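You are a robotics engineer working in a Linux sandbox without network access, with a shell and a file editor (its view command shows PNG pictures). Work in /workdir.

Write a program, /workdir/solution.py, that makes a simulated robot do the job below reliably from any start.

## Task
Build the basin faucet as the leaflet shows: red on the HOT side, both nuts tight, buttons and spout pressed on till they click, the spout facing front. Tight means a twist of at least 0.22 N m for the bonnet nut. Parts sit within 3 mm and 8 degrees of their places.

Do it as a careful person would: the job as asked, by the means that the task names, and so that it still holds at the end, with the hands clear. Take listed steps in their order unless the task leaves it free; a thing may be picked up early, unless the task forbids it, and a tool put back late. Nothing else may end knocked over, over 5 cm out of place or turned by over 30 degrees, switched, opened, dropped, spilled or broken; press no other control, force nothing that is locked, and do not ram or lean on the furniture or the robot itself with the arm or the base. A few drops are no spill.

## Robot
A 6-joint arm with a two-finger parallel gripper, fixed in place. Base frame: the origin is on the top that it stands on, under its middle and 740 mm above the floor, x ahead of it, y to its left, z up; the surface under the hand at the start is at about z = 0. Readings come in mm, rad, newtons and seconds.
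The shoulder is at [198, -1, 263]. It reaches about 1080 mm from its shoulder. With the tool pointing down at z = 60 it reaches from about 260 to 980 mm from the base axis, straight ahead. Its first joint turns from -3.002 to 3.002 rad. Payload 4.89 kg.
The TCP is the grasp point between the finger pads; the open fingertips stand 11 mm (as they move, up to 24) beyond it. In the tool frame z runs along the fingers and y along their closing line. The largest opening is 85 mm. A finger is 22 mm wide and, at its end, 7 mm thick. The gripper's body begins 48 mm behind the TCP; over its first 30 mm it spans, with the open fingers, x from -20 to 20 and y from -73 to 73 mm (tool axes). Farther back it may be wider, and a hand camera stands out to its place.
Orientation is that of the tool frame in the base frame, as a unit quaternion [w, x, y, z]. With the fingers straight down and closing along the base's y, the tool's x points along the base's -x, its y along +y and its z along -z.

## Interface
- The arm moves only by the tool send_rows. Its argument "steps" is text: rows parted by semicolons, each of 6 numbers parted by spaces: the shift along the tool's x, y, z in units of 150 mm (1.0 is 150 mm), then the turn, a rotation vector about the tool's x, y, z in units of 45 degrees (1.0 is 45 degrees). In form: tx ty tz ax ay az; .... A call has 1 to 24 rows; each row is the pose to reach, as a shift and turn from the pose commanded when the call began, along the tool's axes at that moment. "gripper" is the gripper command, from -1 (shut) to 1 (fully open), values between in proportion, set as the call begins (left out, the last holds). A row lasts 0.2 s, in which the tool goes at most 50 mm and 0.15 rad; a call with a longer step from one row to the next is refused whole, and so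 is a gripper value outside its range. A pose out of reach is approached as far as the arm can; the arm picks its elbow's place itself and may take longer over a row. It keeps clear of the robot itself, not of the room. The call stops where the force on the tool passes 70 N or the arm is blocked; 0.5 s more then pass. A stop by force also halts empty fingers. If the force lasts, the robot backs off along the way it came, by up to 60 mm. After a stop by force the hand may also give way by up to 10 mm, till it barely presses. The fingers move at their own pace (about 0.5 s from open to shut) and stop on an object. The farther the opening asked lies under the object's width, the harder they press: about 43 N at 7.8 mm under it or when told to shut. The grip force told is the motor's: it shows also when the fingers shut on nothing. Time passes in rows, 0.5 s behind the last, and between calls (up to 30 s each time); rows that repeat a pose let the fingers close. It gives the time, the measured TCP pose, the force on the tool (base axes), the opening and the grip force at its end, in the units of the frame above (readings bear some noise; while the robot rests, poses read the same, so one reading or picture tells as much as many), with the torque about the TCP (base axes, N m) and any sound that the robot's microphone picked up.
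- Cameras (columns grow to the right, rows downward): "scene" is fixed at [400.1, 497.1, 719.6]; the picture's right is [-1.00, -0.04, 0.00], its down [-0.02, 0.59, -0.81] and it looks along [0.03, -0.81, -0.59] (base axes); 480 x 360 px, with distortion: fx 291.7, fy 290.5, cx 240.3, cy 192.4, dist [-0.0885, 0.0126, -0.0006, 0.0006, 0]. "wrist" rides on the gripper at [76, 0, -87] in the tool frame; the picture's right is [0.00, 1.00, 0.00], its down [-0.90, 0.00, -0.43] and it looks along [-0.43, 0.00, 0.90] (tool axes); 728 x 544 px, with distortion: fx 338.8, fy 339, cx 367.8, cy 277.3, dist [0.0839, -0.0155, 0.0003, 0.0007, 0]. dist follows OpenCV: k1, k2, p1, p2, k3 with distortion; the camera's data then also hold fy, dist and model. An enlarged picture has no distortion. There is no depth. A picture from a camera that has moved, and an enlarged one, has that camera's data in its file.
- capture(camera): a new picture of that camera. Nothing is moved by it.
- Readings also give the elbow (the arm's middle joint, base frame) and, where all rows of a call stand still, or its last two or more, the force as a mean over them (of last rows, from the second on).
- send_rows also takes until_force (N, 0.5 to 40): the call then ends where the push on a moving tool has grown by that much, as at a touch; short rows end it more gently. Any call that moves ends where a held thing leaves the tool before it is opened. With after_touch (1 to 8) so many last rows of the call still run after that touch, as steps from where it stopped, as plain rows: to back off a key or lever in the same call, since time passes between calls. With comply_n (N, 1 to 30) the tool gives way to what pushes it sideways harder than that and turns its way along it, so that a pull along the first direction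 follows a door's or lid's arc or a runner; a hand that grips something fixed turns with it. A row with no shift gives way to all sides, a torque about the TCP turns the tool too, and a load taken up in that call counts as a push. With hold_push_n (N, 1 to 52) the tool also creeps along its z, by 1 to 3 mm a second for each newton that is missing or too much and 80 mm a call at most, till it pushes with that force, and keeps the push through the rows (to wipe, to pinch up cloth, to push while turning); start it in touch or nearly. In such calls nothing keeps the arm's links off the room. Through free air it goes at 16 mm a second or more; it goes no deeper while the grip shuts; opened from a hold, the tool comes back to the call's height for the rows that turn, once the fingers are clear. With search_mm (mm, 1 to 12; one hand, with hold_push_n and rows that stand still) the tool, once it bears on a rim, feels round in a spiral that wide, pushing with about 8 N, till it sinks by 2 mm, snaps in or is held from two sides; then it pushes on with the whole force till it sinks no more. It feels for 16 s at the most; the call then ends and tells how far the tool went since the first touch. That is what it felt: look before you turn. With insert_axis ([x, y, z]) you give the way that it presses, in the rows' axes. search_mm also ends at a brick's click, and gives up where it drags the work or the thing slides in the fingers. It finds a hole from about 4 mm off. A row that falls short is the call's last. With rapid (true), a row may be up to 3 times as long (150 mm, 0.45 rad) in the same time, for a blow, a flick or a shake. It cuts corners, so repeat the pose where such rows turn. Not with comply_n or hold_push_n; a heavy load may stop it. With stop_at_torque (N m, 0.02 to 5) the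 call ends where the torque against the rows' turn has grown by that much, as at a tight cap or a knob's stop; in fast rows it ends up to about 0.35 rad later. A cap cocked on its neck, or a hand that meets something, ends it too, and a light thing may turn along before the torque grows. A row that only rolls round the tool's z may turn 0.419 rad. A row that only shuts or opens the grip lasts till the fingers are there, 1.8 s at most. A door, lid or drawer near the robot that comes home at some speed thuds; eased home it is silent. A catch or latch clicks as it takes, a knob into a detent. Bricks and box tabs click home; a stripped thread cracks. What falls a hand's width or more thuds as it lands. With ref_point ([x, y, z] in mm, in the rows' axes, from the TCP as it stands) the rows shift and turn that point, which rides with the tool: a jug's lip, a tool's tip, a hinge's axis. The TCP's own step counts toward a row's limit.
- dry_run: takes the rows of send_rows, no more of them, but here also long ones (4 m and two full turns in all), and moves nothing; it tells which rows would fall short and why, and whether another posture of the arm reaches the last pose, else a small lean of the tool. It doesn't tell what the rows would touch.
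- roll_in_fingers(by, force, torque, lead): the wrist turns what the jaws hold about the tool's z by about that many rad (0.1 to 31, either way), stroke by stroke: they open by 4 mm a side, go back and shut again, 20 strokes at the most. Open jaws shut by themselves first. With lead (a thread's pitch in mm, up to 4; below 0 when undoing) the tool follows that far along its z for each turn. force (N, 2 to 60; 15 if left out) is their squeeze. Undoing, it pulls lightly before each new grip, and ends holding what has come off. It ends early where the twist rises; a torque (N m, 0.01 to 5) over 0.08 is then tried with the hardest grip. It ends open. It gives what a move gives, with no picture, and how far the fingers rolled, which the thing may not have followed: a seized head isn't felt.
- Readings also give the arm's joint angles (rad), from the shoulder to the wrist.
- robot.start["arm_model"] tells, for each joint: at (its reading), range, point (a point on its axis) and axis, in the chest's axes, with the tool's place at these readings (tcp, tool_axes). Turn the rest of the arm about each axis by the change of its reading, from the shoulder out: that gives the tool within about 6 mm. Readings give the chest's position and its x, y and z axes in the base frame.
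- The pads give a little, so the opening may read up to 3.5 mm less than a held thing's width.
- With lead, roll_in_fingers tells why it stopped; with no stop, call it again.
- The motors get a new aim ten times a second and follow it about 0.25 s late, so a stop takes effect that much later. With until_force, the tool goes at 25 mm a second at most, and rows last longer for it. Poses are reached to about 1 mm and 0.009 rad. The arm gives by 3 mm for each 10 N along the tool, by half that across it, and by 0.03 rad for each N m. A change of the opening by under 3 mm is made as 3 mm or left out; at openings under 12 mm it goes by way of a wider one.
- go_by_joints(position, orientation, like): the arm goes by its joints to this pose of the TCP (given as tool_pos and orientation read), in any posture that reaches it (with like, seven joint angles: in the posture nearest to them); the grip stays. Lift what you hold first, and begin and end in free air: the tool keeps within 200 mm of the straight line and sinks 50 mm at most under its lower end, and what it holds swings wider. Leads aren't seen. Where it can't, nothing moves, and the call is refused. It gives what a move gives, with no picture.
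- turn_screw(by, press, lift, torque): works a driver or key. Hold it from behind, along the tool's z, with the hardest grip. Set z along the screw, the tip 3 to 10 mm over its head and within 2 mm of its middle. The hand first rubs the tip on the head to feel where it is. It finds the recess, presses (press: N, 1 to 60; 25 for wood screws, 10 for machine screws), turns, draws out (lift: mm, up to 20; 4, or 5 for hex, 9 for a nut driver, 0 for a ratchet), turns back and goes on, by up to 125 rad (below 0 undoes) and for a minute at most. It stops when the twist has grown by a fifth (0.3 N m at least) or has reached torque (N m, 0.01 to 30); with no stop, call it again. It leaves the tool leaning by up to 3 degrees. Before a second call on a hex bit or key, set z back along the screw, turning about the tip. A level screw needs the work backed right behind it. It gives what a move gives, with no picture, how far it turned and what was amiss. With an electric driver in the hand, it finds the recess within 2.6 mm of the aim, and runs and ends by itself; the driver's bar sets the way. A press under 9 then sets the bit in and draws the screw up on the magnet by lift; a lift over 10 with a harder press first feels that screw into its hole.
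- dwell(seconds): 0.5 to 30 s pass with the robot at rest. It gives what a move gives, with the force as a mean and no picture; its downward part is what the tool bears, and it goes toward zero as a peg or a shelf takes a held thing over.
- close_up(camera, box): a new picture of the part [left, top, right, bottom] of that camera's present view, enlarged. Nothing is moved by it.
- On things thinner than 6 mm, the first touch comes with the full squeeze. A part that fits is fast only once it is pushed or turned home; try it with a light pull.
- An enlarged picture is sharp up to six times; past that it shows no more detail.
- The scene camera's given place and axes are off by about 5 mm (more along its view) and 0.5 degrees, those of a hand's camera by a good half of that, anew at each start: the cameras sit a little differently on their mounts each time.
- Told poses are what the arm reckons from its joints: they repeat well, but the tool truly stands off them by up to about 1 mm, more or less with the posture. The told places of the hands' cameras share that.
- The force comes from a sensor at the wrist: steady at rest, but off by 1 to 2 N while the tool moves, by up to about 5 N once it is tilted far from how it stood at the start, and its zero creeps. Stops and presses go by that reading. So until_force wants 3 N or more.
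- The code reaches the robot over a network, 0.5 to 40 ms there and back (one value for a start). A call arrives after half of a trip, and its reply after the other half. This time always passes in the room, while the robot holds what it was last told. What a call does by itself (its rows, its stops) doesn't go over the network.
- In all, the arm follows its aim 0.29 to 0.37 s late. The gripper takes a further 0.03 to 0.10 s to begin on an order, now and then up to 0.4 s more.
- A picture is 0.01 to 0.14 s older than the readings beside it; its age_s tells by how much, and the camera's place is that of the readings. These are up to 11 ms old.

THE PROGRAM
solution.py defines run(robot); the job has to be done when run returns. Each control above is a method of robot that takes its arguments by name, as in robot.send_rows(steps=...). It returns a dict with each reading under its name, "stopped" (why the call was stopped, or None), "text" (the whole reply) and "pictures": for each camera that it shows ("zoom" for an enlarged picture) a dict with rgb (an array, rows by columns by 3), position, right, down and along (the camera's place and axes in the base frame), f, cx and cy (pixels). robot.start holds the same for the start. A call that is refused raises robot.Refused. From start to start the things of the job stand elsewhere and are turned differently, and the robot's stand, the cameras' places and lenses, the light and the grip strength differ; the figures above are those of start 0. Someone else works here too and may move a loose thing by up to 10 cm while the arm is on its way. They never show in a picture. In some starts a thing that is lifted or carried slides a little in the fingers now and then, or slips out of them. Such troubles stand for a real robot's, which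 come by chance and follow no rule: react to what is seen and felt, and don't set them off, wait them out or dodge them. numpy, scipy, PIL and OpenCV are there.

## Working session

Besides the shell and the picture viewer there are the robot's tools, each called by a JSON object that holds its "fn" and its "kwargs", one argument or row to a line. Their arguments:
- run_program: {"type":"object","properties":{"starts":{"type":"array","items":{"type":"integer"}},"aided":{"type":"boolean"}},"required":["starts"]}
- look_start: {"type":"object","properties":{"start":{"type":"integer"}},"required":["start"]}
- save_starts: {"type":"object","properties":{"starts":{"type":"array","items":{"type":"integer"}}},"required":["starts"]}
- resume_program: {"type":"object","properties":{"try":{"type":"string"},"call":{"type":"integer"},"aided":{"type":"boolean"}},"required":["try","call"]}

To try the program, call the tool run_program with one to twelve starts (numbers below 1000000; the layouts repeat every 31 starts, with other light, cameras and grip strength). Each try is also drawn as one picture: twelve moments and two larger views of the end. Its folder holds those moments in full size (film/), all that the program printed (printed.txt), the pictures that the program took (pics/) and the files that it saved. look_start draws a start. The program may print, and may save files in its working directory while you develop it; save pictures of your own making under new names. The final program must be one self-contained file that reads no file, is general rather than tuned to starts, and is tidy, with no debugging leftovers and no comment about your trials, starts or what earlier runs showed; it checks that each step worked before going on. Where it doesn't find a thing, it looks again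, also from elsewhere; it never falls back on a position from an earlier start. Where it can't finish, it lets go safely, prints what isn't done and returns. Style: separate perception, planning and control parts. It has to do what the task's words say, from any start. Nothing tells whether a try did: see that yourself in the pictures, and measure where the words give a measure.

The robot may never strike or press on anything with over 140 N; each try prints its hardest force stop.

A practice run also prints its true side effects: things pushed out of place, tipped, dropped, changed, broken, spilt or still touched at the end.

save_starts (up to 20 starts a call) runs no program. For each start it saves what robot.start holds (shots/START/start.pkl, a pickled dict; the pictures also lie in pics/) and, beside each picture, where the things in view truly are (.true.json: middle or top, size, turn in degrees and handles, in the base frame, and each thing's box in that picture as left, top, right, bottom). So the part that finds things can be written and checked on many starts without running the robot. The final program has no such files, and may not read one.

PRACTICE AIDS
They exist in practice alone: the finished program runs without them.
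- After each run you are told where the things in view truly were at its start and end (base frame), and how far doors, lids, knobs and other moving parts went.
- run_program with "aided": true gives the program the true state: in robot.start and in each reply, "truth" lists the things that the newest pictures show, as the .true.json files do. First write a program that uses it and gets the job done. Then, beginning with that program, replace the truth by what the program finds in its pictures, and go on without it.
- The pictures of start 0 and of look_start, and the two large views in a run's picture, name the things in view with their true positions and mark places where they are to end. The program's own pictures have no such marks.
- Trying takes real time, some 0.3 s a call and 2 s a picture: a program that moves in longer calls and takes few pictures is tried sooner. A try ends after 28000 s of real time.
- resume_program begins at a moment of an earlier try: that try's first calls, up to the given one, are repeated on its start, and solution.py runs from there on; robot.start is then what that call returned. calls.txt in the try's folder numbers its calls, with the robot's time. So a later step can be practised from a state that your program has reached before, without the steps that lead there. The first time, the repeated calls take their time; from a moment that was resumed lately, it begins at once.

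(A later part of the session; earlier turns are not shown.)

```bash
cd /workdir; cat src/10_shapes.py src/25_fit.py
```

```text
# =====================================================================================================================
# Models: the solids that pictures are compared with and that the hand has to keep clear of
# =====================================================================================================================


class Turned:
    """A solid of revolution. Its profile runs anticlockwise in (radius, height); a corner may name the material
    from there on, and a fourth entry marks a crease that shows in pictures."""

    def __init__(self, *profile, pose=None):
        self.pose = np.eye(4) if pose is None else pose
        self.corners = np.array([corner[:2] for corner in profile], float)
        self.creases = np.array([len(corner) > 3 for corner in profile])
        self.materials = []
        for corner in profile:
            self.materials.append(corner[2] if len(corner) > 2 and corner[2] else self.materials[-1])
        self.spans = np.roll(self.corners, -1, 0) - self.corners
        self.normals = unit(self.spans[:, ::-1] * [1, -1])
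        self.low = self.corners[:, 1].min() - 1
        mirrored = [((self.corners * [side, 1] + [30, -self.low]) * 10).round().astype(np.int32) for side in (1, -1)]
        section = np.zeros((int((self.corners[:, 1].max() + 1 - self.low) * 10), 600), np.uint8)
        for half in mirrored:
            cv2.fillPoly(section, [half], 1)
        self.section = cv2.erode(section, np.ones((5, 5), np.uint8))[:, 300:] > 0

    def contains(self, points):
        rows = np.clip((points[..., 2] - self.low) * 10, 0, len(self.section) - 1).astype(int)
        columns = np.minimum(np.hypot(points[..., 0], points[..., 1]) * 10, 299).astype(int)
        return self.section[rows, columns]

    def _along(self, index, spacing):
        count = max(1, round(np.linalg.norm(self.spans[index]) / spacing))
        return self.corners[index] + np.outer((np.arange(count) + 0.5) / count, self.spans[index])

    @staticmethod
    def _ring(radius, spacing):
        angles = np.linspace(0, 2 * np.pi, max(8, round(2 * np.pi * radius / spacing)), endpoint=False)
        return np.column_stack([np.cos(angles), np.sin(angles), 0 * angles])

    def outline(self, eye, spacing):
        """Points and tangents of the creases and of the silhouette, as seen from the eye."""
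        points, tangents = [np.zeros((0, 3))], [np.zeros((0, 3))]
        for index, (radius, height) in enumerate(self.corners):
            if radius > 0:
                out = self._ring(radius, spacing)
                ring = radius * out + height * Z
                before, after = (((eye - ring) * (n[0] * out + n[1] * Z)).sum(1) > 0
                                 for n in self.normals[[index - 1, index]])
                shown = before | after if self.creases[index] else before ^ after
                points.append(ring[shown])
                tangents.append(np.cross(Z, out[shown]))
            outward, upward = self.normals[index]
            if outward > 0.05:
                radii, heights = self._along(index, spacing).T
                cosine = (radii - upward * (eye[2] - heights) / outward) / max(np.hypot(*eye[:2]), 1e-6)
                shown = np.abs(cosine) < 0.97
                for side in (1, -1):
                    angles = heading(eye) + side * np.arccos(cosine[shown])
                    out = np.column_stack([np.cos(angles), np.sin(angles), 0 * angles])
                    points.append(radii[shown, None] * out + heights[shown, None] * Z)
                    tangents.append(self.spans[index, 0] * out + self.spans[index, 1] * Z)
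        return np.vstack(points), unit(np.vstack(tangents))

    def skin(self, spacing):
        """Points of the surface, their normals times their areas, and their materials."""
        points, normals, materials = [], [], []
        for index, normal in enumerate(self.normals):
            circles = self._along(index, spacing)
            for radius, height in circles[circles[:, 0] > 0]:
                out = self._ring(radius, spacing)
                area = 2 * np.pi * radius / len(out) * np.linalg.norm(self.spans[index]) / len(circles)
                points.append(radius * out + height * Z)
                normals.append(area * (normal[0] * out + normal[1] * Z))
                materials += [self.materials[index]] * len(out)
        return np.vstack(points), np.vstack(normals), np.array(materials)


class Pipe:
    """A bent chrome tube whose axis lies in the x-z plane."""

    def __init__(self, path, radius):
        self.path, self.radius, self.pose = np.array(path, float), radius, np.eye(4)

    def _axis(self, spacing):
        run = np.r_[0, np.cumsum(np.linalg.norm(np.diff(self.path, axis=0), axis=1))]
        at = np.arange(spacing / 2, run[-1], spacing)
        points = np.column_stack([np.interp(at, run, coordinate) for coordinate in self.path.T])
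        return points, unit(np.gradient(points, axis=0))

    def contains(self, points):
        inside = np.zeros(points.shape[:-1], bool)
        near = np.abs(points[..., 1]) < self.radius
        apart = np.linalg.norm(points[near][:, None] - self._axis(5)[0], axis=-1).min(1)
        inside[near] = apart < self.radius - 0.5
        return inside

    def outline(self, eye, spacing):
        points, tangents = self._axis(spacing)
        aside = self.radius * unit(np.cross(tangents, eye - points))
        return np.vstack([points + aside, points - aside]), np.vstack([tangents, tangents])

    def skin(self, spacing):
        points, tangents = self._axis(2 * spacing)
        angles = np.linspace(0, 2 * np.pi, 12, endpoint=False)
        normals = np.vstack([np.cos(a) * Y + np.sin(a) * np.cross(Y, tangents) for a in angles])
        area = 2 * np.pi * self.radius / len(angles) * 2 * spacing
        return np.tile(points, (12, 1)) + self.radius * normals, area * normals, np.full(len(normals), "chrome")


class Slab:
    """A block about the z axis; the straight stretches of its upper edges show in pictures."""

    def __init__(self, length, width, bottom, top, material, rounding=0):
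        self.half, self.bottom, self.top = np.array([length, width]) / 2, bottom, top
        self.material, self.rounding, self.pose = material, rounding, np.eye(4)

    def contains(self, points):
        return ((np.abs(points[..., :2]) < self.half - 0.3).all(-1)
                & (points[..., 2] > self.bottom) & (points[..., 2] < self.top - 0.3))

    def outline(self, eye, spacing):
        a, b = self.half
        xs, ys = (np.arange(self.rounding + 2 - h, h - self.rounding - 2, 2 * spacing) for h in self.half)
        long, short = lattice(xs, [-b, b], [self.top]), lattice([-a, a], ys, [self.top])
        return np.vstack([long, short]), np.vstack([np.tile(X, (len(long), 1)), np.tile(Y, (len(short), 1))])

    def skin(self, spacing):
        points = lattice(*(np.arange(3 - h, h - 2, 3 * spacing) for h in self.half), [self.top])
        return points, np.tile(9 * spacing ** 2 * Z, (len(points), 1)), np.full(len(points), self.material)


class Shape:
    """Several solids that make one thing."""

    def __init__(self, *solids, spacing=1.2):
        self.solids, self.spacing = solids, spacing

    @cached_property
    def skin(self):
        pieces = [(solid.pose, *solid.skin(2.0)) for solid in self.solids]
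        return (np.vstack([carry(pose, points) for pose, points, _, _ in pieces]),
                np.vstack([normals @ pose[:3, :3].T for pose, _, normals, _ in pieces]),
                np.concatenate([materials for _, _, _, materials in pieces]))

    @cached_property
    def hull(self):
        """The surface thinned out to about one point in each 3 mm."""
        points = self.skin[0]
        return points[np.unique((points / 3).round(), axis=0, return_index=True)[1]]

    @cached_property
    def middle(self):
        return (self.skin[0].min(0) + self.skin[0].max(0)) / 2

    @cached_property
    def radius(self):
        return np.linalg.norm(self.skin[0] - self.middle, axis=1).max()

    def hides(self, points, eye, depth=None):
        """Which points the shape covers from the eye."""
        steps = np.geomspace(0.6, depth or 2 * self.radius, 48)
        rays = points[:, None] + steps[:, None] * unit(eye - points)[:, None]
        return np.any([solid.contains(carry(inverse(solid.pose), rays)).any(1) for solid in self.solids], 0)

    def outline(self, eye):
        pieces = [(solid.pose, *solid.outline(carry(inverse(solid.pose), eye), self.spacing)) for solid in self.solids]
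        points = np.vstack([carry(pose, points) for pose, points, _ in pieces])
        tangents = np.vstack([tangents @ pose[:3, :3].T for pose, _, tangents in pieces])
        shown = ~self.hides(points, eye)
        return points[shown], tangents[shown]

    def face(self, eye, most=260):
        """Points of the surface that the eye sees, with their apparent areas and their materials."""
        points, normals, materials = self.skin
        areas = (normals * unit(eye - points)).sum(1)
        chosen = np.flatnonzero(areas > 0.15 * np.linalg.norm(normals, axis=1))
        chosen = chosen[np.linspace(0, len(chosen) - 1, min(most, len(chosen))).astype(int)]
        chosen = chosen[~self.hides(points[chosen], eye)]
        return points[chosen], areas[chosen], materials[chosen]


CREASE = True


def cartridge_shape(colour):
    return Shape(Turned((0, 0, colour), (8, 0), (9, 1), (9, 26, "any"), (12.5, 26, None, CREASE),
                        (12.5, 29, None, CREASE), (8.5, 29, colour, CREASE), (8.5, 46), (7.5, 47),
                        (4, 47, "any", CREASE), (4, 73), (3, 74), (0, 74)))


def button_shape(colour):
    return Shape(Turned((0, 9, "any"), (4.3, 9), (4.3, 0, colour, CREASE), (9, 0), (9, 10), (8.5, 13.5), (5, 14.7),
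                        (0, 15.2)), spacing=0.8)


def handle_shape():
    hub = Turned((4.3, 0, "white", CREASE), (10.5, 0), (10.5, 17), (9.5, 18), (4.3, 18, "any", CREASE))
    arms = [Turned((0, 9, "white"), (3.8, 9), (5.7, 23.5), (5.7, 26), (3.3, 28.5), (0, 28.5),
                   pose=frame(Z, level(k * np.pi / 2), 9.5 * Z)) for k in range(4)]
    return Shape(hub, *arms)


def spout_shape():
    bend = [(40 - 40 * np.cos(a), 0, 106 + 40 * np.sin(a)) for a in np.linspace(0, np.pi, 9)]
    socket = Turned((7.8, 0, "chrome"), (12.5, 0), (12.5, 24, None, CREASE), (9.5, 34, None, CREASE), (7.8, 34))
    nozzle = Turned((0, 0, "chrome"), (10, 0), (10, 14, None, CREASE), (0, 14), pose=rigid((80, 0, 82)))
    return Shape(socket, nozzle, Pipe([(0, 0, 34), *bend, (80, 0, 96)], 8), spacing=2.0)


BOSS_X = {"red": -52.0, "blue": 52.0}
PLATE_TOP, BOSS_TOP, SPIGOT_TOP, GUIDE_TOP = 50.0, 64.0, 78.0, 55.0
SPIGOT_AT, GUIDE_AT = (0.0, -6.0), (0.0, 18.0)
THREAD_PITCH, THREAD_LENGTH = 1.5, 4.5

# The body's x runs from HOT to COLD, its y to the back.
BODY = Shape(
    Slab(160, 54, 28, PLATE_TOP, "any", rounding=28),
    *(Turned((9.5, 40, "any"), (13.3, 40), (13.3, PLATE_TOP, "brass"), (13.3, BOSS_TOP - 1), (12.5, BOSS_TOP),
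             (9.5, BOSS_TOP, "any", CREASE), pose=rigid((x, 0, 0))) for x in BOSS_X.values()),
    Turned((0, 40, "brass"), (7.5, 40), (7.5, SPIGOT_TOP - 1.2), (6.3, SPIGOT_TOP), (0, SPIGOT_TOP),
           pose=rigid((*SPIGOT_AT, 0))))
RACK = Shape(
    Slab(210, 55, 0, 22, "wood"),
    *(Turned((9.5, 21.9, "any"), (10, 21.9), (10, 22), (9.5, 22, None, CREASE), pose=rigid((x, 0, 0)))
      for x in (-78.75, -26.25)))
RACK_TOP = 22.0
RACKED = {"spout": (78.75, 0, RACK_TOP), "rod": (26.25, 0, 4)}

SHAPES = {
    "red cartridge": cartridge_shape("red"),
    "blue cartridge": cartridge_shape("blue"),
    "nut": Shape(Turned((13.5, 0, "brass", CREASE), (18, 0), (18, 13.3), (17.3, 14), (9, 14, "any", CREASE),
                        (9, 7), (13.5, 7))),
    "cover": Shape(Turned((0, 26, "any"), (20, 22), (20, 0, None, CREASE), (22.5, 0), (22.5, 24), (21.6, 27.8),
                          (19, 31, "white"), (15.1, 33.2), (10.5, 34), (9, 34, "any", CREASE), (9, 33.5, "dark"), (0, 33.5))),
    "handle": handle_shape(),
    "red button": button_shape("red"),
    "blue button": button_shape("blue"),
    "seal": Shape(Turned((7.8, 1, "rubber"), (8.8, 0), (11.5, 0), (12.5, 1), (12.5, 8), (11.5, 9), (8.8, 9),
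                         (7.8, 8)), spacing=1.0),
    "spout": spout_shape(),
    "rod": Shape(Turned((0, 0, "chrome"), (2, 0), (2, 100), (4.5, 100), (6.5, 103), (6.5, 115),
                        (4, 118, None, CREASE), (0, 118))),
}
# How far a part's axis leans, in degrees, in each way that it can lie other than standing.
TOPPLED_LEANS = {"red cartridge": (82, 100), "blue cartridge": (82, 100), "red button": (90, 180),
                 "blue button": (90, 180), "nut": (90, 180), "cover": (90, 180), "handle": (), "seal": (90,),
                 "rod": (87.5,), "spout": (91.5, -91.5)}

MOST_OPENING, FINGER_BOXES, CAMERA_AT = 85.0, 10, (76, 0, -87)


def fingertip(opening):
    """How far the fingertips stand beyond the TCP."""
    return float(np.sqrt(57.15 ** 2 - (opening / 2 - 5) ** 2) - 32.5)


@cache
def hand_boxes(opening):
    """The hand as boxes in the tool frame, each as its lowest and highest corner: pads, other finger links, the rest."""
    tip, inner = fingertip(opening), opening / 2
    finger = [((-11, inner, tip - 37.5), (11, inner + 7, tip)),
              ((-7, inner + 7, tip - 38), (7, inner + 13, tip - 7)),
              ((-14, inner + 1, tip - 47), (14, inner + 14, tip - 38)),
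              ((-14, inner + 10, tip - 62), (14, inner + 33, tip - 43)),
              ((-20, min(inner, 8), -60), (20, inner + 36, tip - 58))]
    mirrored = [((a[0], -b[1], a[2]), (b[0], -a[1], b[2])) for a, b in finger]
    rest = [((-20, -74, -98), (20, 74, -48)), ((-38, -38, -200), (38, 38, -98)), ((-58, -15, -121), (-33, 15, -79)),
            ((38, -15, -124), (100, 15, -81))]
    return np.array([box for pair in zip(finger, mirrored) for box in pair] + rest, float)


def box_corners(box):
    return lattice(*box.T)


# =====================================================================================================================
# Perception: fitting models to pictures
# =====================================================================================================================

FINE_SCALE = 6.0


def drawn_outline(view, shape, pose):
    """The outline points that show, in the shape's frame, with their pixels and the outline's normals there."""
    points, tangents = shape.outline(carry(inverse(pose), view.eye))
    pixels = view.project(carry(pose, points))
    along = unit(view.project(carry(pose, points + 0.1 * tangents)) - pixels)
    return points, pixels, along[:, ::-1] * [1, -1]


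def patches(image, pixels, reach):
    """The squares of an image round these pixels."""
    size = 2 * reach + 1
    squares = np.lib.stride_tricks.sliding_window_view(np.pad(image, size), (size, size))
    columns, rows = (np.clip(pixels.round().astype(int) + size - reach, 0, np.array(squares.shape[1::-1]) - 1)).T
    return squares[rows, columns]


def halo(window, shape, pose):
    """Pixels of a band just outside the shape's silhouette."""
    scale = window.scale_at(carry(pose, shape.middle))
    outside = np.ones(window.clear.shape, np.uint8)
    columns, rows = np.clip(window.project(carry(pose, shape.skin[0])).round().astype(int), 0, np.array(outside.shape[::-1]) - 1).T
    outside[rows, columns] = 0
    distance = cv2.distanceTransform(outside, cv2.DIST_L2, 3) / scale
    pixels = np.argwhere((distance > 2.5) & (distance < 5))[:, ::-1]
    return pixels[::max(1, len(pixels) // 120)]


def likeness(window, shape, pose, reach, on_table):
    """How well edges and colours match the shape, for each shift of its image by up to so many pixels."""
    _, pixels, normals = drawn_outline(window, shape, pose)
    directions = np.round(np.arctan2(normals[:, 1], normals[:, 0]) / np.pi * DIRECTIONS).astype(int) % DIRECTIONS
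    edges = sum(patches(window.edges[k], pixels[directions == k], reach).sum(0) for k in set(directions))
    edges = edges / np.maximum(patches(window.clear, pixels, reach).sum(0), 0.6 * len(normals))
    points, areas, materials = shape.face(carry(inverse(pose), window.eye))
    pixels, colours, weight = window.project(carry(pose, points)), 1.0, 1e-6
    for material in set(materials) - {"any"}:
        chosen = materials == material
        right, seen = (np.tensordot(areas[chosen], patches(image, pixels[chosen], reach), 1)
                       for image in (window.materials[material] * window.clear, window.clear))
        share = np.sqrt(areas[chosen].sum())
        colours, weight = colours * ((right + 0.5) / (seen + 1.0)) ** (share / 50), weight + share / 50
    scores = edges * colours ** (1 / weight)
    if on_table:
        strange = (1 - window.materials["table"]) * window.clear
        scores *= (1 - patches(strange, halo(window, shape, pose), reach).mean(0)) ** 1.5
    return scores


def slide(window, shape, pose, reach, on_table=False):
    """Shifts a pose by up to so many mm across the line of sight to where it fits best, and returns the score and
    that pose, at its former height."""
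    middle = carry(pose, shape.middle)
    span = max(1, round(reach * window.scale_at(middle)))
    scores = likeness(window, shape, pose, span, on_table)
    row, column = np.unravel_index(scores.argmax(), scores.shape)
    spot = window.on_level(window.project(middle) + [column - span, row - span], middle[2])[0]
    return float(scores.max()), shifted(pose, spot - middle)


@dataclass
class Matches:
    """Outline points of a shape and the edges found for them in one view."""
    view: View
    points: np.ndarray
    pixels: np.ndarray
    normals: np.ndarray
    weights: np.ndarray
    scale: float

    def misses(self, pose, camera=None):
        return ((self.view.project(carry(pose, self.points), camera) - self.pixels) * self.normals).sum(1) / self.scale


def match_edges(view, shape, pose, reach):
    points, pixels, normals = drawn_outline(view, shape, pose)
    scale = view.scale_at(carry(pose, shape.middle))
    shown = view.shows(carry(pose, points)) if len(points) else np.zeros(0, bool)
    points, pixels, normals = points[shown], pixels[shown], normals[shown]
    if not len(points):
        return Matches(view, points, pixels, normals, np.zeros(0), scale)
    span = max(2.0, reach * scale)
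    steps = np.arange(-round(2 * span) - 2, round(2 * span) + 3) / 2
    across = pixels[:, None] + steps[:, None] * normals[:, None]
    colours = sum(sample(view.smooth, across + side * normals[:, None, ::-1] * [1, -1]) for side in (-1.5, 0, 1.5)) / 3
    change = colours[:, 2:] - colours[:, :-2]
    slope = np.linalg.norm(change - 0.3 * change.mean(2, keepdims=True), axis=2) / (colours.mean((1, 2))[:, None] + 25)
    before, here, after = slope[:, :-2], slope[:, 1:-1], slope[:, 2:]
    merit = np.sqrt(here) * np.exp(-0.7 * (steps[2:-2] / span) ** 2) * (here >= before) * (here > after)
    best = np.arange(len(points)), merit.argmax(1)
    offset = steps[2:-2][best[1]] + np.clip(
        0.25 * (after[best] - before[best]) / (2 * here[best] - before[best] - after[best] + 1e-9), -0.25, 0.25)
    weights = ramp(here[best], 0.008, 0.04) * (merit[best] > 0)
    return Matches(view, points, pixels + offset[:, None] * normals, normals, weights, scale)


def robust_fit(misses, weights, spreads, tolerance):
    """Gauss-Newton from zero for parameters that are expected within these spreads; outliers lose their weight."""
    scaled, nudges = np.zeros(len(spreads)), 1e-4 * np.eye(len(spreads))
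    miss = misses(scaled)
    slopes = np.column_stack([(misses(nudge * spreads) - miss) / 1e-4 for nudge in nudges])
    for _ in range(6):
        trust = weights / (1 + (miss / tolerance) ** 2) ** 2 / (3 * tolerance) ** 2
        scaled -= np.linalg.solve(slopes.T @ (trust[:, None] * slopes) + np.eye(len(spreads)),
                                  slopes.T @ (trust * miss) + scaled)
        miss = misses(scaled * spreads)
    return scaled * spreads


def refine(views, shape, pose, spreads, reach=1.5, pivot=None):
    """Fits a pose to the edges. It may shift and turn about the pivot's axes, each by about its spread. Returns
    the share of the outline that was found, and the pose."""
    pivot = rigid(carry(pose, shape.middle)) if pivot is None else pivot
    spreads = np.array(spreads, float)
    for step in (reach, reach, reach / 2, min(reach / 3, 0.5), 0.35):
        matches = [match_edges(view, shape, pose, step) for view in views]
        weights = np.concatenate([found.weights for found in matches])
        if weights.sum() < 5:
            return 0.0, pose
        local = inverse(pivot) @ pose

        def moved(change):
            return pivot @ rigid(change[:3], change[3:]) @ local

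        def misses(change):
            return np.concatenate([found.misses(moved(change)) for found in matches])

        change = robust_fit(misses, weights, spreads, 0.4 * step)
        pose = moved(change)
    close = max(0.25, 0.7 / min(found.scale for found in matches))
    return float((weights * (np.abs(misses(change)) < close)).mean()), pose


def adjust_camera(views, body):
    """Fits the body's pose together with a correction of the hand camera's mounting to views from several sides."""
    mount = np.eye(4)
    singles = []
    for view in views:
        middle = carry(body, BODY.middle)
        rough = max((slide(view.window(middle, 110, 1.3), BODY, body @ rigid(turn=angle * Z), 16)
                     for angle in np.radians([-4, -2, 0, 2, 4])), key=lambda found: found[0])[1]
        singles.append(refine([view], BODY, rough, (3, 3, 5, 0.01, 0.01, 0.03), 2.0)[1])
    spreads = np.array([4, 4, 4, 0.01, 0.01, 0.01, 10, 10, 0.5, 0.002, 0.002, 0.05])
    for reach, tolerance in ((0.6, 5.0), (0.6, 0.4), (0.5, 0.25)):
        matches = [match_edges(view, BODY, single, reach) for view, single in zip(views, singles)]

        def misses(change):
            pose = body @ rigid(change[6:9], change[9:])
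            return np.concatenate([found.misses(pose, found.view.pose @ mount @ rigid(change[:3], change[3:6]))
                                   for found in matches])

        change = robust_fit(misses, np.concatenate([found.weights for found in matches]), spreads, tolerance)
        error = float(np.median(np.abs(misses(change))))
        mount, body = mount @ rigid(change[:3], change[3:6]), body @ rigid(change[6:9], change[9:])
    return error, mount, body


def reading_offset(tools, views):
    """The level shift that brings the tool's readings in line with the camera's, from views at several rolls."""
    terms = np.vstack([np.column_stack([tool[:3, :3], X, Y]) for tool in tools])
    arms = np.concatenate([view.eye - tool[:3, 3] for tool, view in zip(tools, views)])
    return np.r_[np.linalg.lstsq(terms, arms, rcond=None)[0][3:], 0]
```

```bash
cd /workdir; cat src/40_parts.py src/45_bench.py
```

```text
# =====================================================================================================================
# Perception: finding the parts
# =====================================================================================================================

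SIGNATURES = {"red": ("red cartridge", "red button"), "blue": ("blue cartridge", "blue button"),
              "white": ("cover", "handle"), "brass": ("nut",), "rubber": ("seal",), "any": ("spout", "rod")}
SMALL_KINDS = tuple(kind for kind in SHAPES if kind not in RACKED)
SURE_SCORE, LEAST_SCORE = 0.6, 0.35


@dataclass(eq=False)
class Part:
    kind: str
    pose: np.ndarray
    score: float = 1.0

    @property
    def shape(self):
        return SHAPES[self.kind]

    @property
    def middle(self):
        return carry(self.pose, self.shape.middle)

    @property
    def hull(self):
        return carry(self.pose, self.shape.hull)

    @property
    def lean(self):
        return angle_between(self.pose[:3, 2], Z)


@cache
def resting_poses(kind, upright):
    """The poses in which a part can rest at the origin of a level surface: standing, or else in any other way."""
    turns = np.radians(np.arange(0, 90, 10)) if kind == "handle" else [0.0]
    if upright:
        return [] if kind in RACKED else [rigid(turn=angle * Z) for angle in turns]
    poses, headings = [], np.radians(np.arange(0, 360, 6 if kind in RACKED else 15))
    for lean in np.radians(TOPPLED_LEANS[kind]):
        pose = rigid(turn=lean * X)
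        pose = shifted(pose, -carry(pose, SHAPES[kind].skin[0])[:, 2].min() * Z)
        poses += [rigid(turn=angle * Z) @ pose for angle in (headings if lean < 3 else turns)]
    return poses


def spots_of(view, material):
    """Pixels in the middle of small patches of a material."""
    patch = cv2.GaussianBlur(view.materials[material] * (1 - view.materials["table"]) * view.clear, (0, 0), 1.0)
    mask = cv2.morphologyEx((patch > 0.35).astype(np.uint8), cv2.MORPH_CLOSE, np.ones((5, 5), np.uint8))
    count, labels, stats, middles = cv2.connectedComponentsWithStats(mask)
    spots = []
    for label in range(1, count):
        scale = view.scale_at(view.on_level(middles[label], 10)[0])
        length = stats[label, 2:4].max() / scale
        if stats[label, cv2.CC_STAT_AREA] > max(12, 30 * scale ** 2) and length < (200 if material == "any" else 140):
            pixels = np.argwhere(labels == label)[:, ::-1].astype(np.float32)
            pieces = 1 if material == "any" else int(np.ceil(length / 70))
            spots += list(cv2.kmeans(pixels, pieces, None, (cv2.TERM_CRITERIA_MAX_ITER, 10, 0), 1,
                                     cv2.KMEANS_PP_CENTERS)[2])
    return spots


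def best_part(view, pixel, kinds, floor):
    """The part on a surface of this height that explains the picture best round this pixel."""
    point = view.on_level(pixel, floor + 15)[0]
    reach, size, finest = (55, 110, 1.2) if kinds[0] in RACKED else (16, 62, 2.0)
    window = view.window(point, size + reach, np.clip(1.4 * view.scale_at(point), 1.2, finest))
    found = []
    for upright in (True, False):
        for kind in kinds:
            shape, rough = SHAPES[kind], []
            for pose in resting_poses(kind, upright):
                middle = carry(pose, shape.middle)
                start = shifted(pose, view.on_level(pixel, floor + middle[2])[0] - middle)
                rough.append(slide(window, shape, start, reach, floor == 0))
            for _, pose in sorted(rough, key=lambda fit: -fit[0])[:2]:
                pose = refine([window], shape, pose, (2, 2, 0.01, 1e-4, 1e-4, 0.1), 2.5)[1]
                score = slide(window, shape, pose, 0.5, floor == 0)[0]
                found.append(Part(kind, pose, score if upright else 0.9 * score))
        if any(part.score > SURE_SCORE for part in found):
            break
    return max(found, key=by_score)


def by_score(part):
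    return part.score


def distinct(parts):
    """Drops the parts that would lie inside a likelier one."""
    kept = []
    for part in sorted(parts, key=by_score, reverse=True):
        if all(np.linalg.norm((part.middle - other.middle)[:2]) > 17 for other in kept):
            kept.append(part)
    return kept


def parts_in(view, kinds, inside, floor=0.0):
    """The parts of these kinds that a view shows on a level surface, at places which pass this test."""
    found = []
    for material, signed in SIGNATURES.items():
        wanted = [kind for kind in signed if kind in kinds]
        for pixel in spots_of(view, material) if wanted else ():
            if inside(view.on_level(pixel, floor + 10)[0]) and not any(covers(view, part, pixel) for part in found):
                found.append(best_part(view, pixel, wanted, floor))
    return distinct([part for part in found if part.score > LEAST_SCORE])


def covers(view, part, pixel):
    hull = cv2.convexHull(view.project(carry(part.pose, part.shape.skin[0][::5])).astype(np.float32))
    return part.score > 0.45 and cv2.pointPolygonTest(hull, tuple(map(float, pixel)), True) > -2


def has_gone(view, part):
    """Whether the view shows bare table where the part was."""
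    points = carry(part.pose, part.shape.face(carry(inverse(part.pose), view.eye))[0])
    points = points[view.shows(points)]
    return len(points) > 60 and sample(view.materials["table"], view.project(points[None])).mean() > 0.75


def part_on_rack(views, kind, rack):
    """The spout or the rod at its place on the rack, turned and leaning as the views show it."""
    shape, pose = SHAPES[kind], rack @ rigid(RACKED[kind])
    views = [view for view in views if view.shows(carry(pose, shape.hull)).mean() > 0.3]
    if kind == "spout":
        windows = [view.window(carry(pose, 90 * Z), 130, 1.2) for view in views]
        pose = max((pose @ rigid(turn=angle * Z) @ rigid(turn=0.04 * Y) for angle in np.radians(np.arange(0, 360, 6))),
                   key=lambda pose: sum(slide(window, shape, pose, 3)[0] for window in windows))
    score = 0.0
    for reach in (5, 2) if views else ():
        score, pose = refine(views, shape, pose, (2, 2, 0.3, 0.05, 0.05, 0.1 if kind == "spout" else 1e-4), reach, pose)
    return Part(kind, pose, score)


def spin_spread(part):
    """How freely a fit may turn a part about the vertical; a round one that stands shows no such turn."""
    return 0.1 if part.kind in ("handle", "spout") or 0.5 < part.lean < 2.6 else 1e-4


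def pinpoint(view, part):
    """The part as a close view shows it, shifted on its level from where it is expected."""
    rough = slide(view.window(part.middle, part.shape.radius + 12, 2.5), part.shape, part.pose, 5)[1]
    score, pose = refine([view], part.shape, rough, (2, 2, 0.01, 1e-4, 1e-4, spin_spread(part) / 3))
    return Part(part.kind, pose, score)


def fit_freely(views, part):
    """The part as close views from several sides show it, however it leans. If it was taken to stand straight, a
    lean has to fit clearly better."""
    fits = []
    for lean, reaches in product((0.08, 1e-4) if part.lean < 0.01 else (0.08,), ((2,), (5, 2), (9, 5, 2))):
        pose = part.pose
        for reach in reaches:
            score, pose = refine(views, part.shape, pose, (3, 3, 2, lean, lean, spin_spread(part)), reach)
        fits.append((score - lean, Part(part.kind, pose, score)))
    return max(fits, key=lambda fit: fit[0])[1]


def fit_in_hand(view, part, tool):
    """A held part as a close view shows it, if it has only settled between the pads."""
    spreads = (1.5, 0.7, 0.05, 0.003, 0.02 if part.shape.radius > 33 else 0.004, spin_spread(part) / 10)
    fits = [refine([view], part.shape, shifted(part.pose, aside * tool[:3, 0]), spreads, 1.2, tool @ rigid(15 * Z))
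            for aside in (0, -1.5, 1.5)]
    score, pose = max(fits, key=lambda fit: fit[0])
    return Part(part.kind, pose, score)


def fit_slipped(view, part, tool):
    """A held part as a close view shows it, if it may have slid down or swung between the pads."""
    pads, shape = tool @ rigid(15 * Z), part.shape
    window = view.window(part.middle, shape.radius + 35, 2.5)
    swung = [pads @ rigid(turn=swing * Y) @ inverse(pads) @ part.pose for swing in np.linspace(-0.48, 0.48, 9)]
    rough = [slide(window, shape, shifted(pose, -sink * Z), 3)
             for pose in swung for sink in np.arange(-3, min(shape.radius, 40), 3)]
    fits = []
    for likelihood, pose in sorted(rough, key=lambda fit: -fit[0])[:5]:
        score, pose = refine([view], shape, pose, (1.0, 0.7, 1.5, 0.005, 0.06, spin_spread(part) / 10), 1.5, pads)
        fits.append(Part(part.kind, pose, np.sqrt(likelihood * score)))
    return max(fits, key=by_score)


def part_on_axis(views, kind, poses, most_rise):
    """A part that stands at one of these poses or up to so far above it, as the two best of these views show it."""
    shape = SHAPES[kind]
    middle = carry(poses[0], shape.middle + most_rise / 2 * Z)
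    windows = [view.window(middle, shape.radius + most_rise / 2 + 6, 3.0) for view in views]
    poses = [shifted(pose, rise * Z) for pose in poses for rise in np.arange(0, most_rise + 1, 2)]
    likelihoods = np.array([[slide(window, shape, pose, 1)[0] for window in windows] for pose in poses])
    best = np.sort(likelihoods)[:, -2:].mean(1).argmax()
    chosen, pose = np.argsort(likelihoods[best])[-2:], poses[best]
    lean = 0.03 if kind in RACKED else 0.005
    spreads = (0.5, 0.5, 2, lean, lean, spin_spread(Part(kind, pose)))
    score, pose = refine([views[index] for index in chosen], shape, pose, spreads, 1.5, pose)
    return Part(kind, pose, np.sqrt(likelihoods[best, chosen].mean() * score))


# =====================================================================================================================
# Perception: what stands where
# =====================================================================================================================

WOOD_BLOCK = ((-105, -50, 0), (105, 50, 28))
BODY_BLOCKS = (WOOD_BLOCK, ((-80, -27, 28), (80, 27, PLATE_TOP)), ((-126, -14, 0), (126, 14, 8)),
               ((-5, 13, PLATE_TOP), (5, 23, GUIDE_TOP)))
RACK_BLOCK = ((-105, -27.5, 0), (105, 27.5, RACK_TOP))
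ROBOT_PLATE = ((-150, -217, 0), (153, 147, 94))
POST_AT, POST_RADIUS = np.array([-96.0, -174.0]), 48.0  # the post that stands on the robot's plate
TABLE = np.array([(-640, -330, 0), (640, 455, 0)])  # in the body's frame; a wall rises from its back edge
SHELF_FRONT, SHELF_HEIGHT = 270.0, 725.0


def block_skin(block, spacing):
    """Points on the top and the sides of a block."""
    low, high = np.array(block, float)
    points = lattice(*(np.linspace(a, b, int((b - a) / spacing) + 2) for a, b in zip(low, high)))
    return points[(points[:, :2] == low[:2]).any(1) | (points == high).any(1)]


def leaflet_skin():
    face = on_leaflet(np.linspace(-LEAFLET_HALF, LEAFLET_HALF, 36), np.linspace(0, 1, 25))
    back = face * [1, 1 - LEAFLET_DEPTH / LEAFLET_LEAN, 1] + LEAFLET_DEPTH * Y
    return np.vstack([face, back])


class Bench:
    """The large things, the loose parts and the parts that are built in."""

    def __init__(self, body):
        self.body, self.leaflet, self.rack = body, None, None
        self.loose, self.fitted = [], []

    def blocks(self):
        placed = [(self.body, block) for block in BODY_BLOCKS] + [(self.rack, RACK_BLOCK)]
        return [(pose, block) for pose, block in placed if pose is not None]

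    def obstacles(self, without=None):
        """Points on everything that the hand must keep clear of, but for the table."""
        along, back = np.arange(*TABLE[:, 0], 25), TABLE[1, 1]
        clouds = [carry(pose, block_skin(block, 6)) for pose, block in self.blocks()]
        clouds += [carry(self.body, BODY.hull), block_skin(ROBOT_PLATE, 12),
                   np.array([(*POST_AT, z) + POST_RADIUS * level(angle)
                             for z in range(100, 500, 15) for angle in np.arange(0, 6.2, 0.3)]),
                   carry(self.body, lattice(along, [back], np.arange(0, SHELF_HEIGHT, 25))),
                   carry(self.body, lattice(along, np.arange(SHELF_FRONT, back, 25), [SHELF_HEIGHT]))]
        clouds += [part.hull for part in self.loose + self.fitted if part is not without]
        if self.leaflet is not None:
            clouds.append(carry(self.leaflet, leaflet_skin()))
        return np.vstack(clouds)

    def on_table(self, point):
        local = carry(inverse(self.body), point)[:2]
        return bool((local > TABLE[0, :2]).all() and (local < TABLE[1, :2]).all())

    def racked(self):
        return [part for part in self.loose if part.kind in RACKED and part.lean < 0.5]

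    def missing_from_rack(self):
        return [kind for kind in RACKED if all(part.kind != kind for part in self.fitted + self.racked())]

    def without_known_parts(self, view):
        view = view.copy()
        for part in self.fitted + self.racked():
            view.speckle(part.hull, 3)
        view.speckle(carry(self.body, BODY.hull[BODY.hull[:, 2] > PLATE_TOP + 1]), 3)
        if self.leaflet is not None:
            view.cover(carry(self.leaflet, leaflet_skin()), 4)
        return view

    def update(self, view, middle, radius):
        """Takes in what a view shows of the parts on the table round a place."""
        def inside(point):
            return (self.on_table(point) and np.linalg.norm((point - middle)[:2]) < radius
                    and angle_between(view.eye - point, Z) < 0.95)

        view = self.without_known_parts(view)
        for pose, block in self.blocks() + [(np.eye(4), ROBOT_PLATE)]:
            view.cover(carry(pose, block_skin(block, 30)), 1)
        for part in self.loose:
            part.score *= 0.9
        found = parts_in(view, [*SMALL_KINDS, *self.missing_from_rack()], inside)
        self.loose = distinct([part for part in self.loose if not has_gone(view, part)] + found)

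    def update_tops(self, view, kind):
        """Takes in the parts of a kind that have come to lie on the faucet's body or on the rack."""
        view = self.without_known_parts(view)
        for pose, (low, high) in self.blocks():
            def inside(point):
                local = carry(inverse(pose), point)[:2]
                return (local > low[:2]).all() and (local < high[:2]).all()

            self.loose = distinct(self.loose + parts_in(view, [kind], inside, high[2]))

    def update_rack(self, views, middle, radius):
        """Finds the rack, and the spout and the rod as far as they stand on it."""
        rack = find_rack(views, middle, radius, self.body)
        if rack is not None:
            former, expected = self.racked(), [part.kind for part in self.racked()] if self.rack is not None else RACKED
            found = [part_on_rack(views, kind, rack) for kind in RACKED if all(part.kind != kind for part in self.fitted)]
            self.rack, self.loose = rack, [part for part in self.loose if part not in former]
            self.loose += [part for part in found if part.kind in expected or part.score > 0.4]

    def candidates(self, kind):
        return sorted((part for part in self.loose if part.kind == kind), key=by_score, reverse=True)

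    def fitted_at(self, part):
        """The built-in part that this one has been seen as, if any."""
        return next((other for other in self.fitted if other.kind == part.kind and gap(other.pose, part.pose) < 10), None)

    def forget(self, part):
        self.loose = [other for other in self.loose if other is not part]
```

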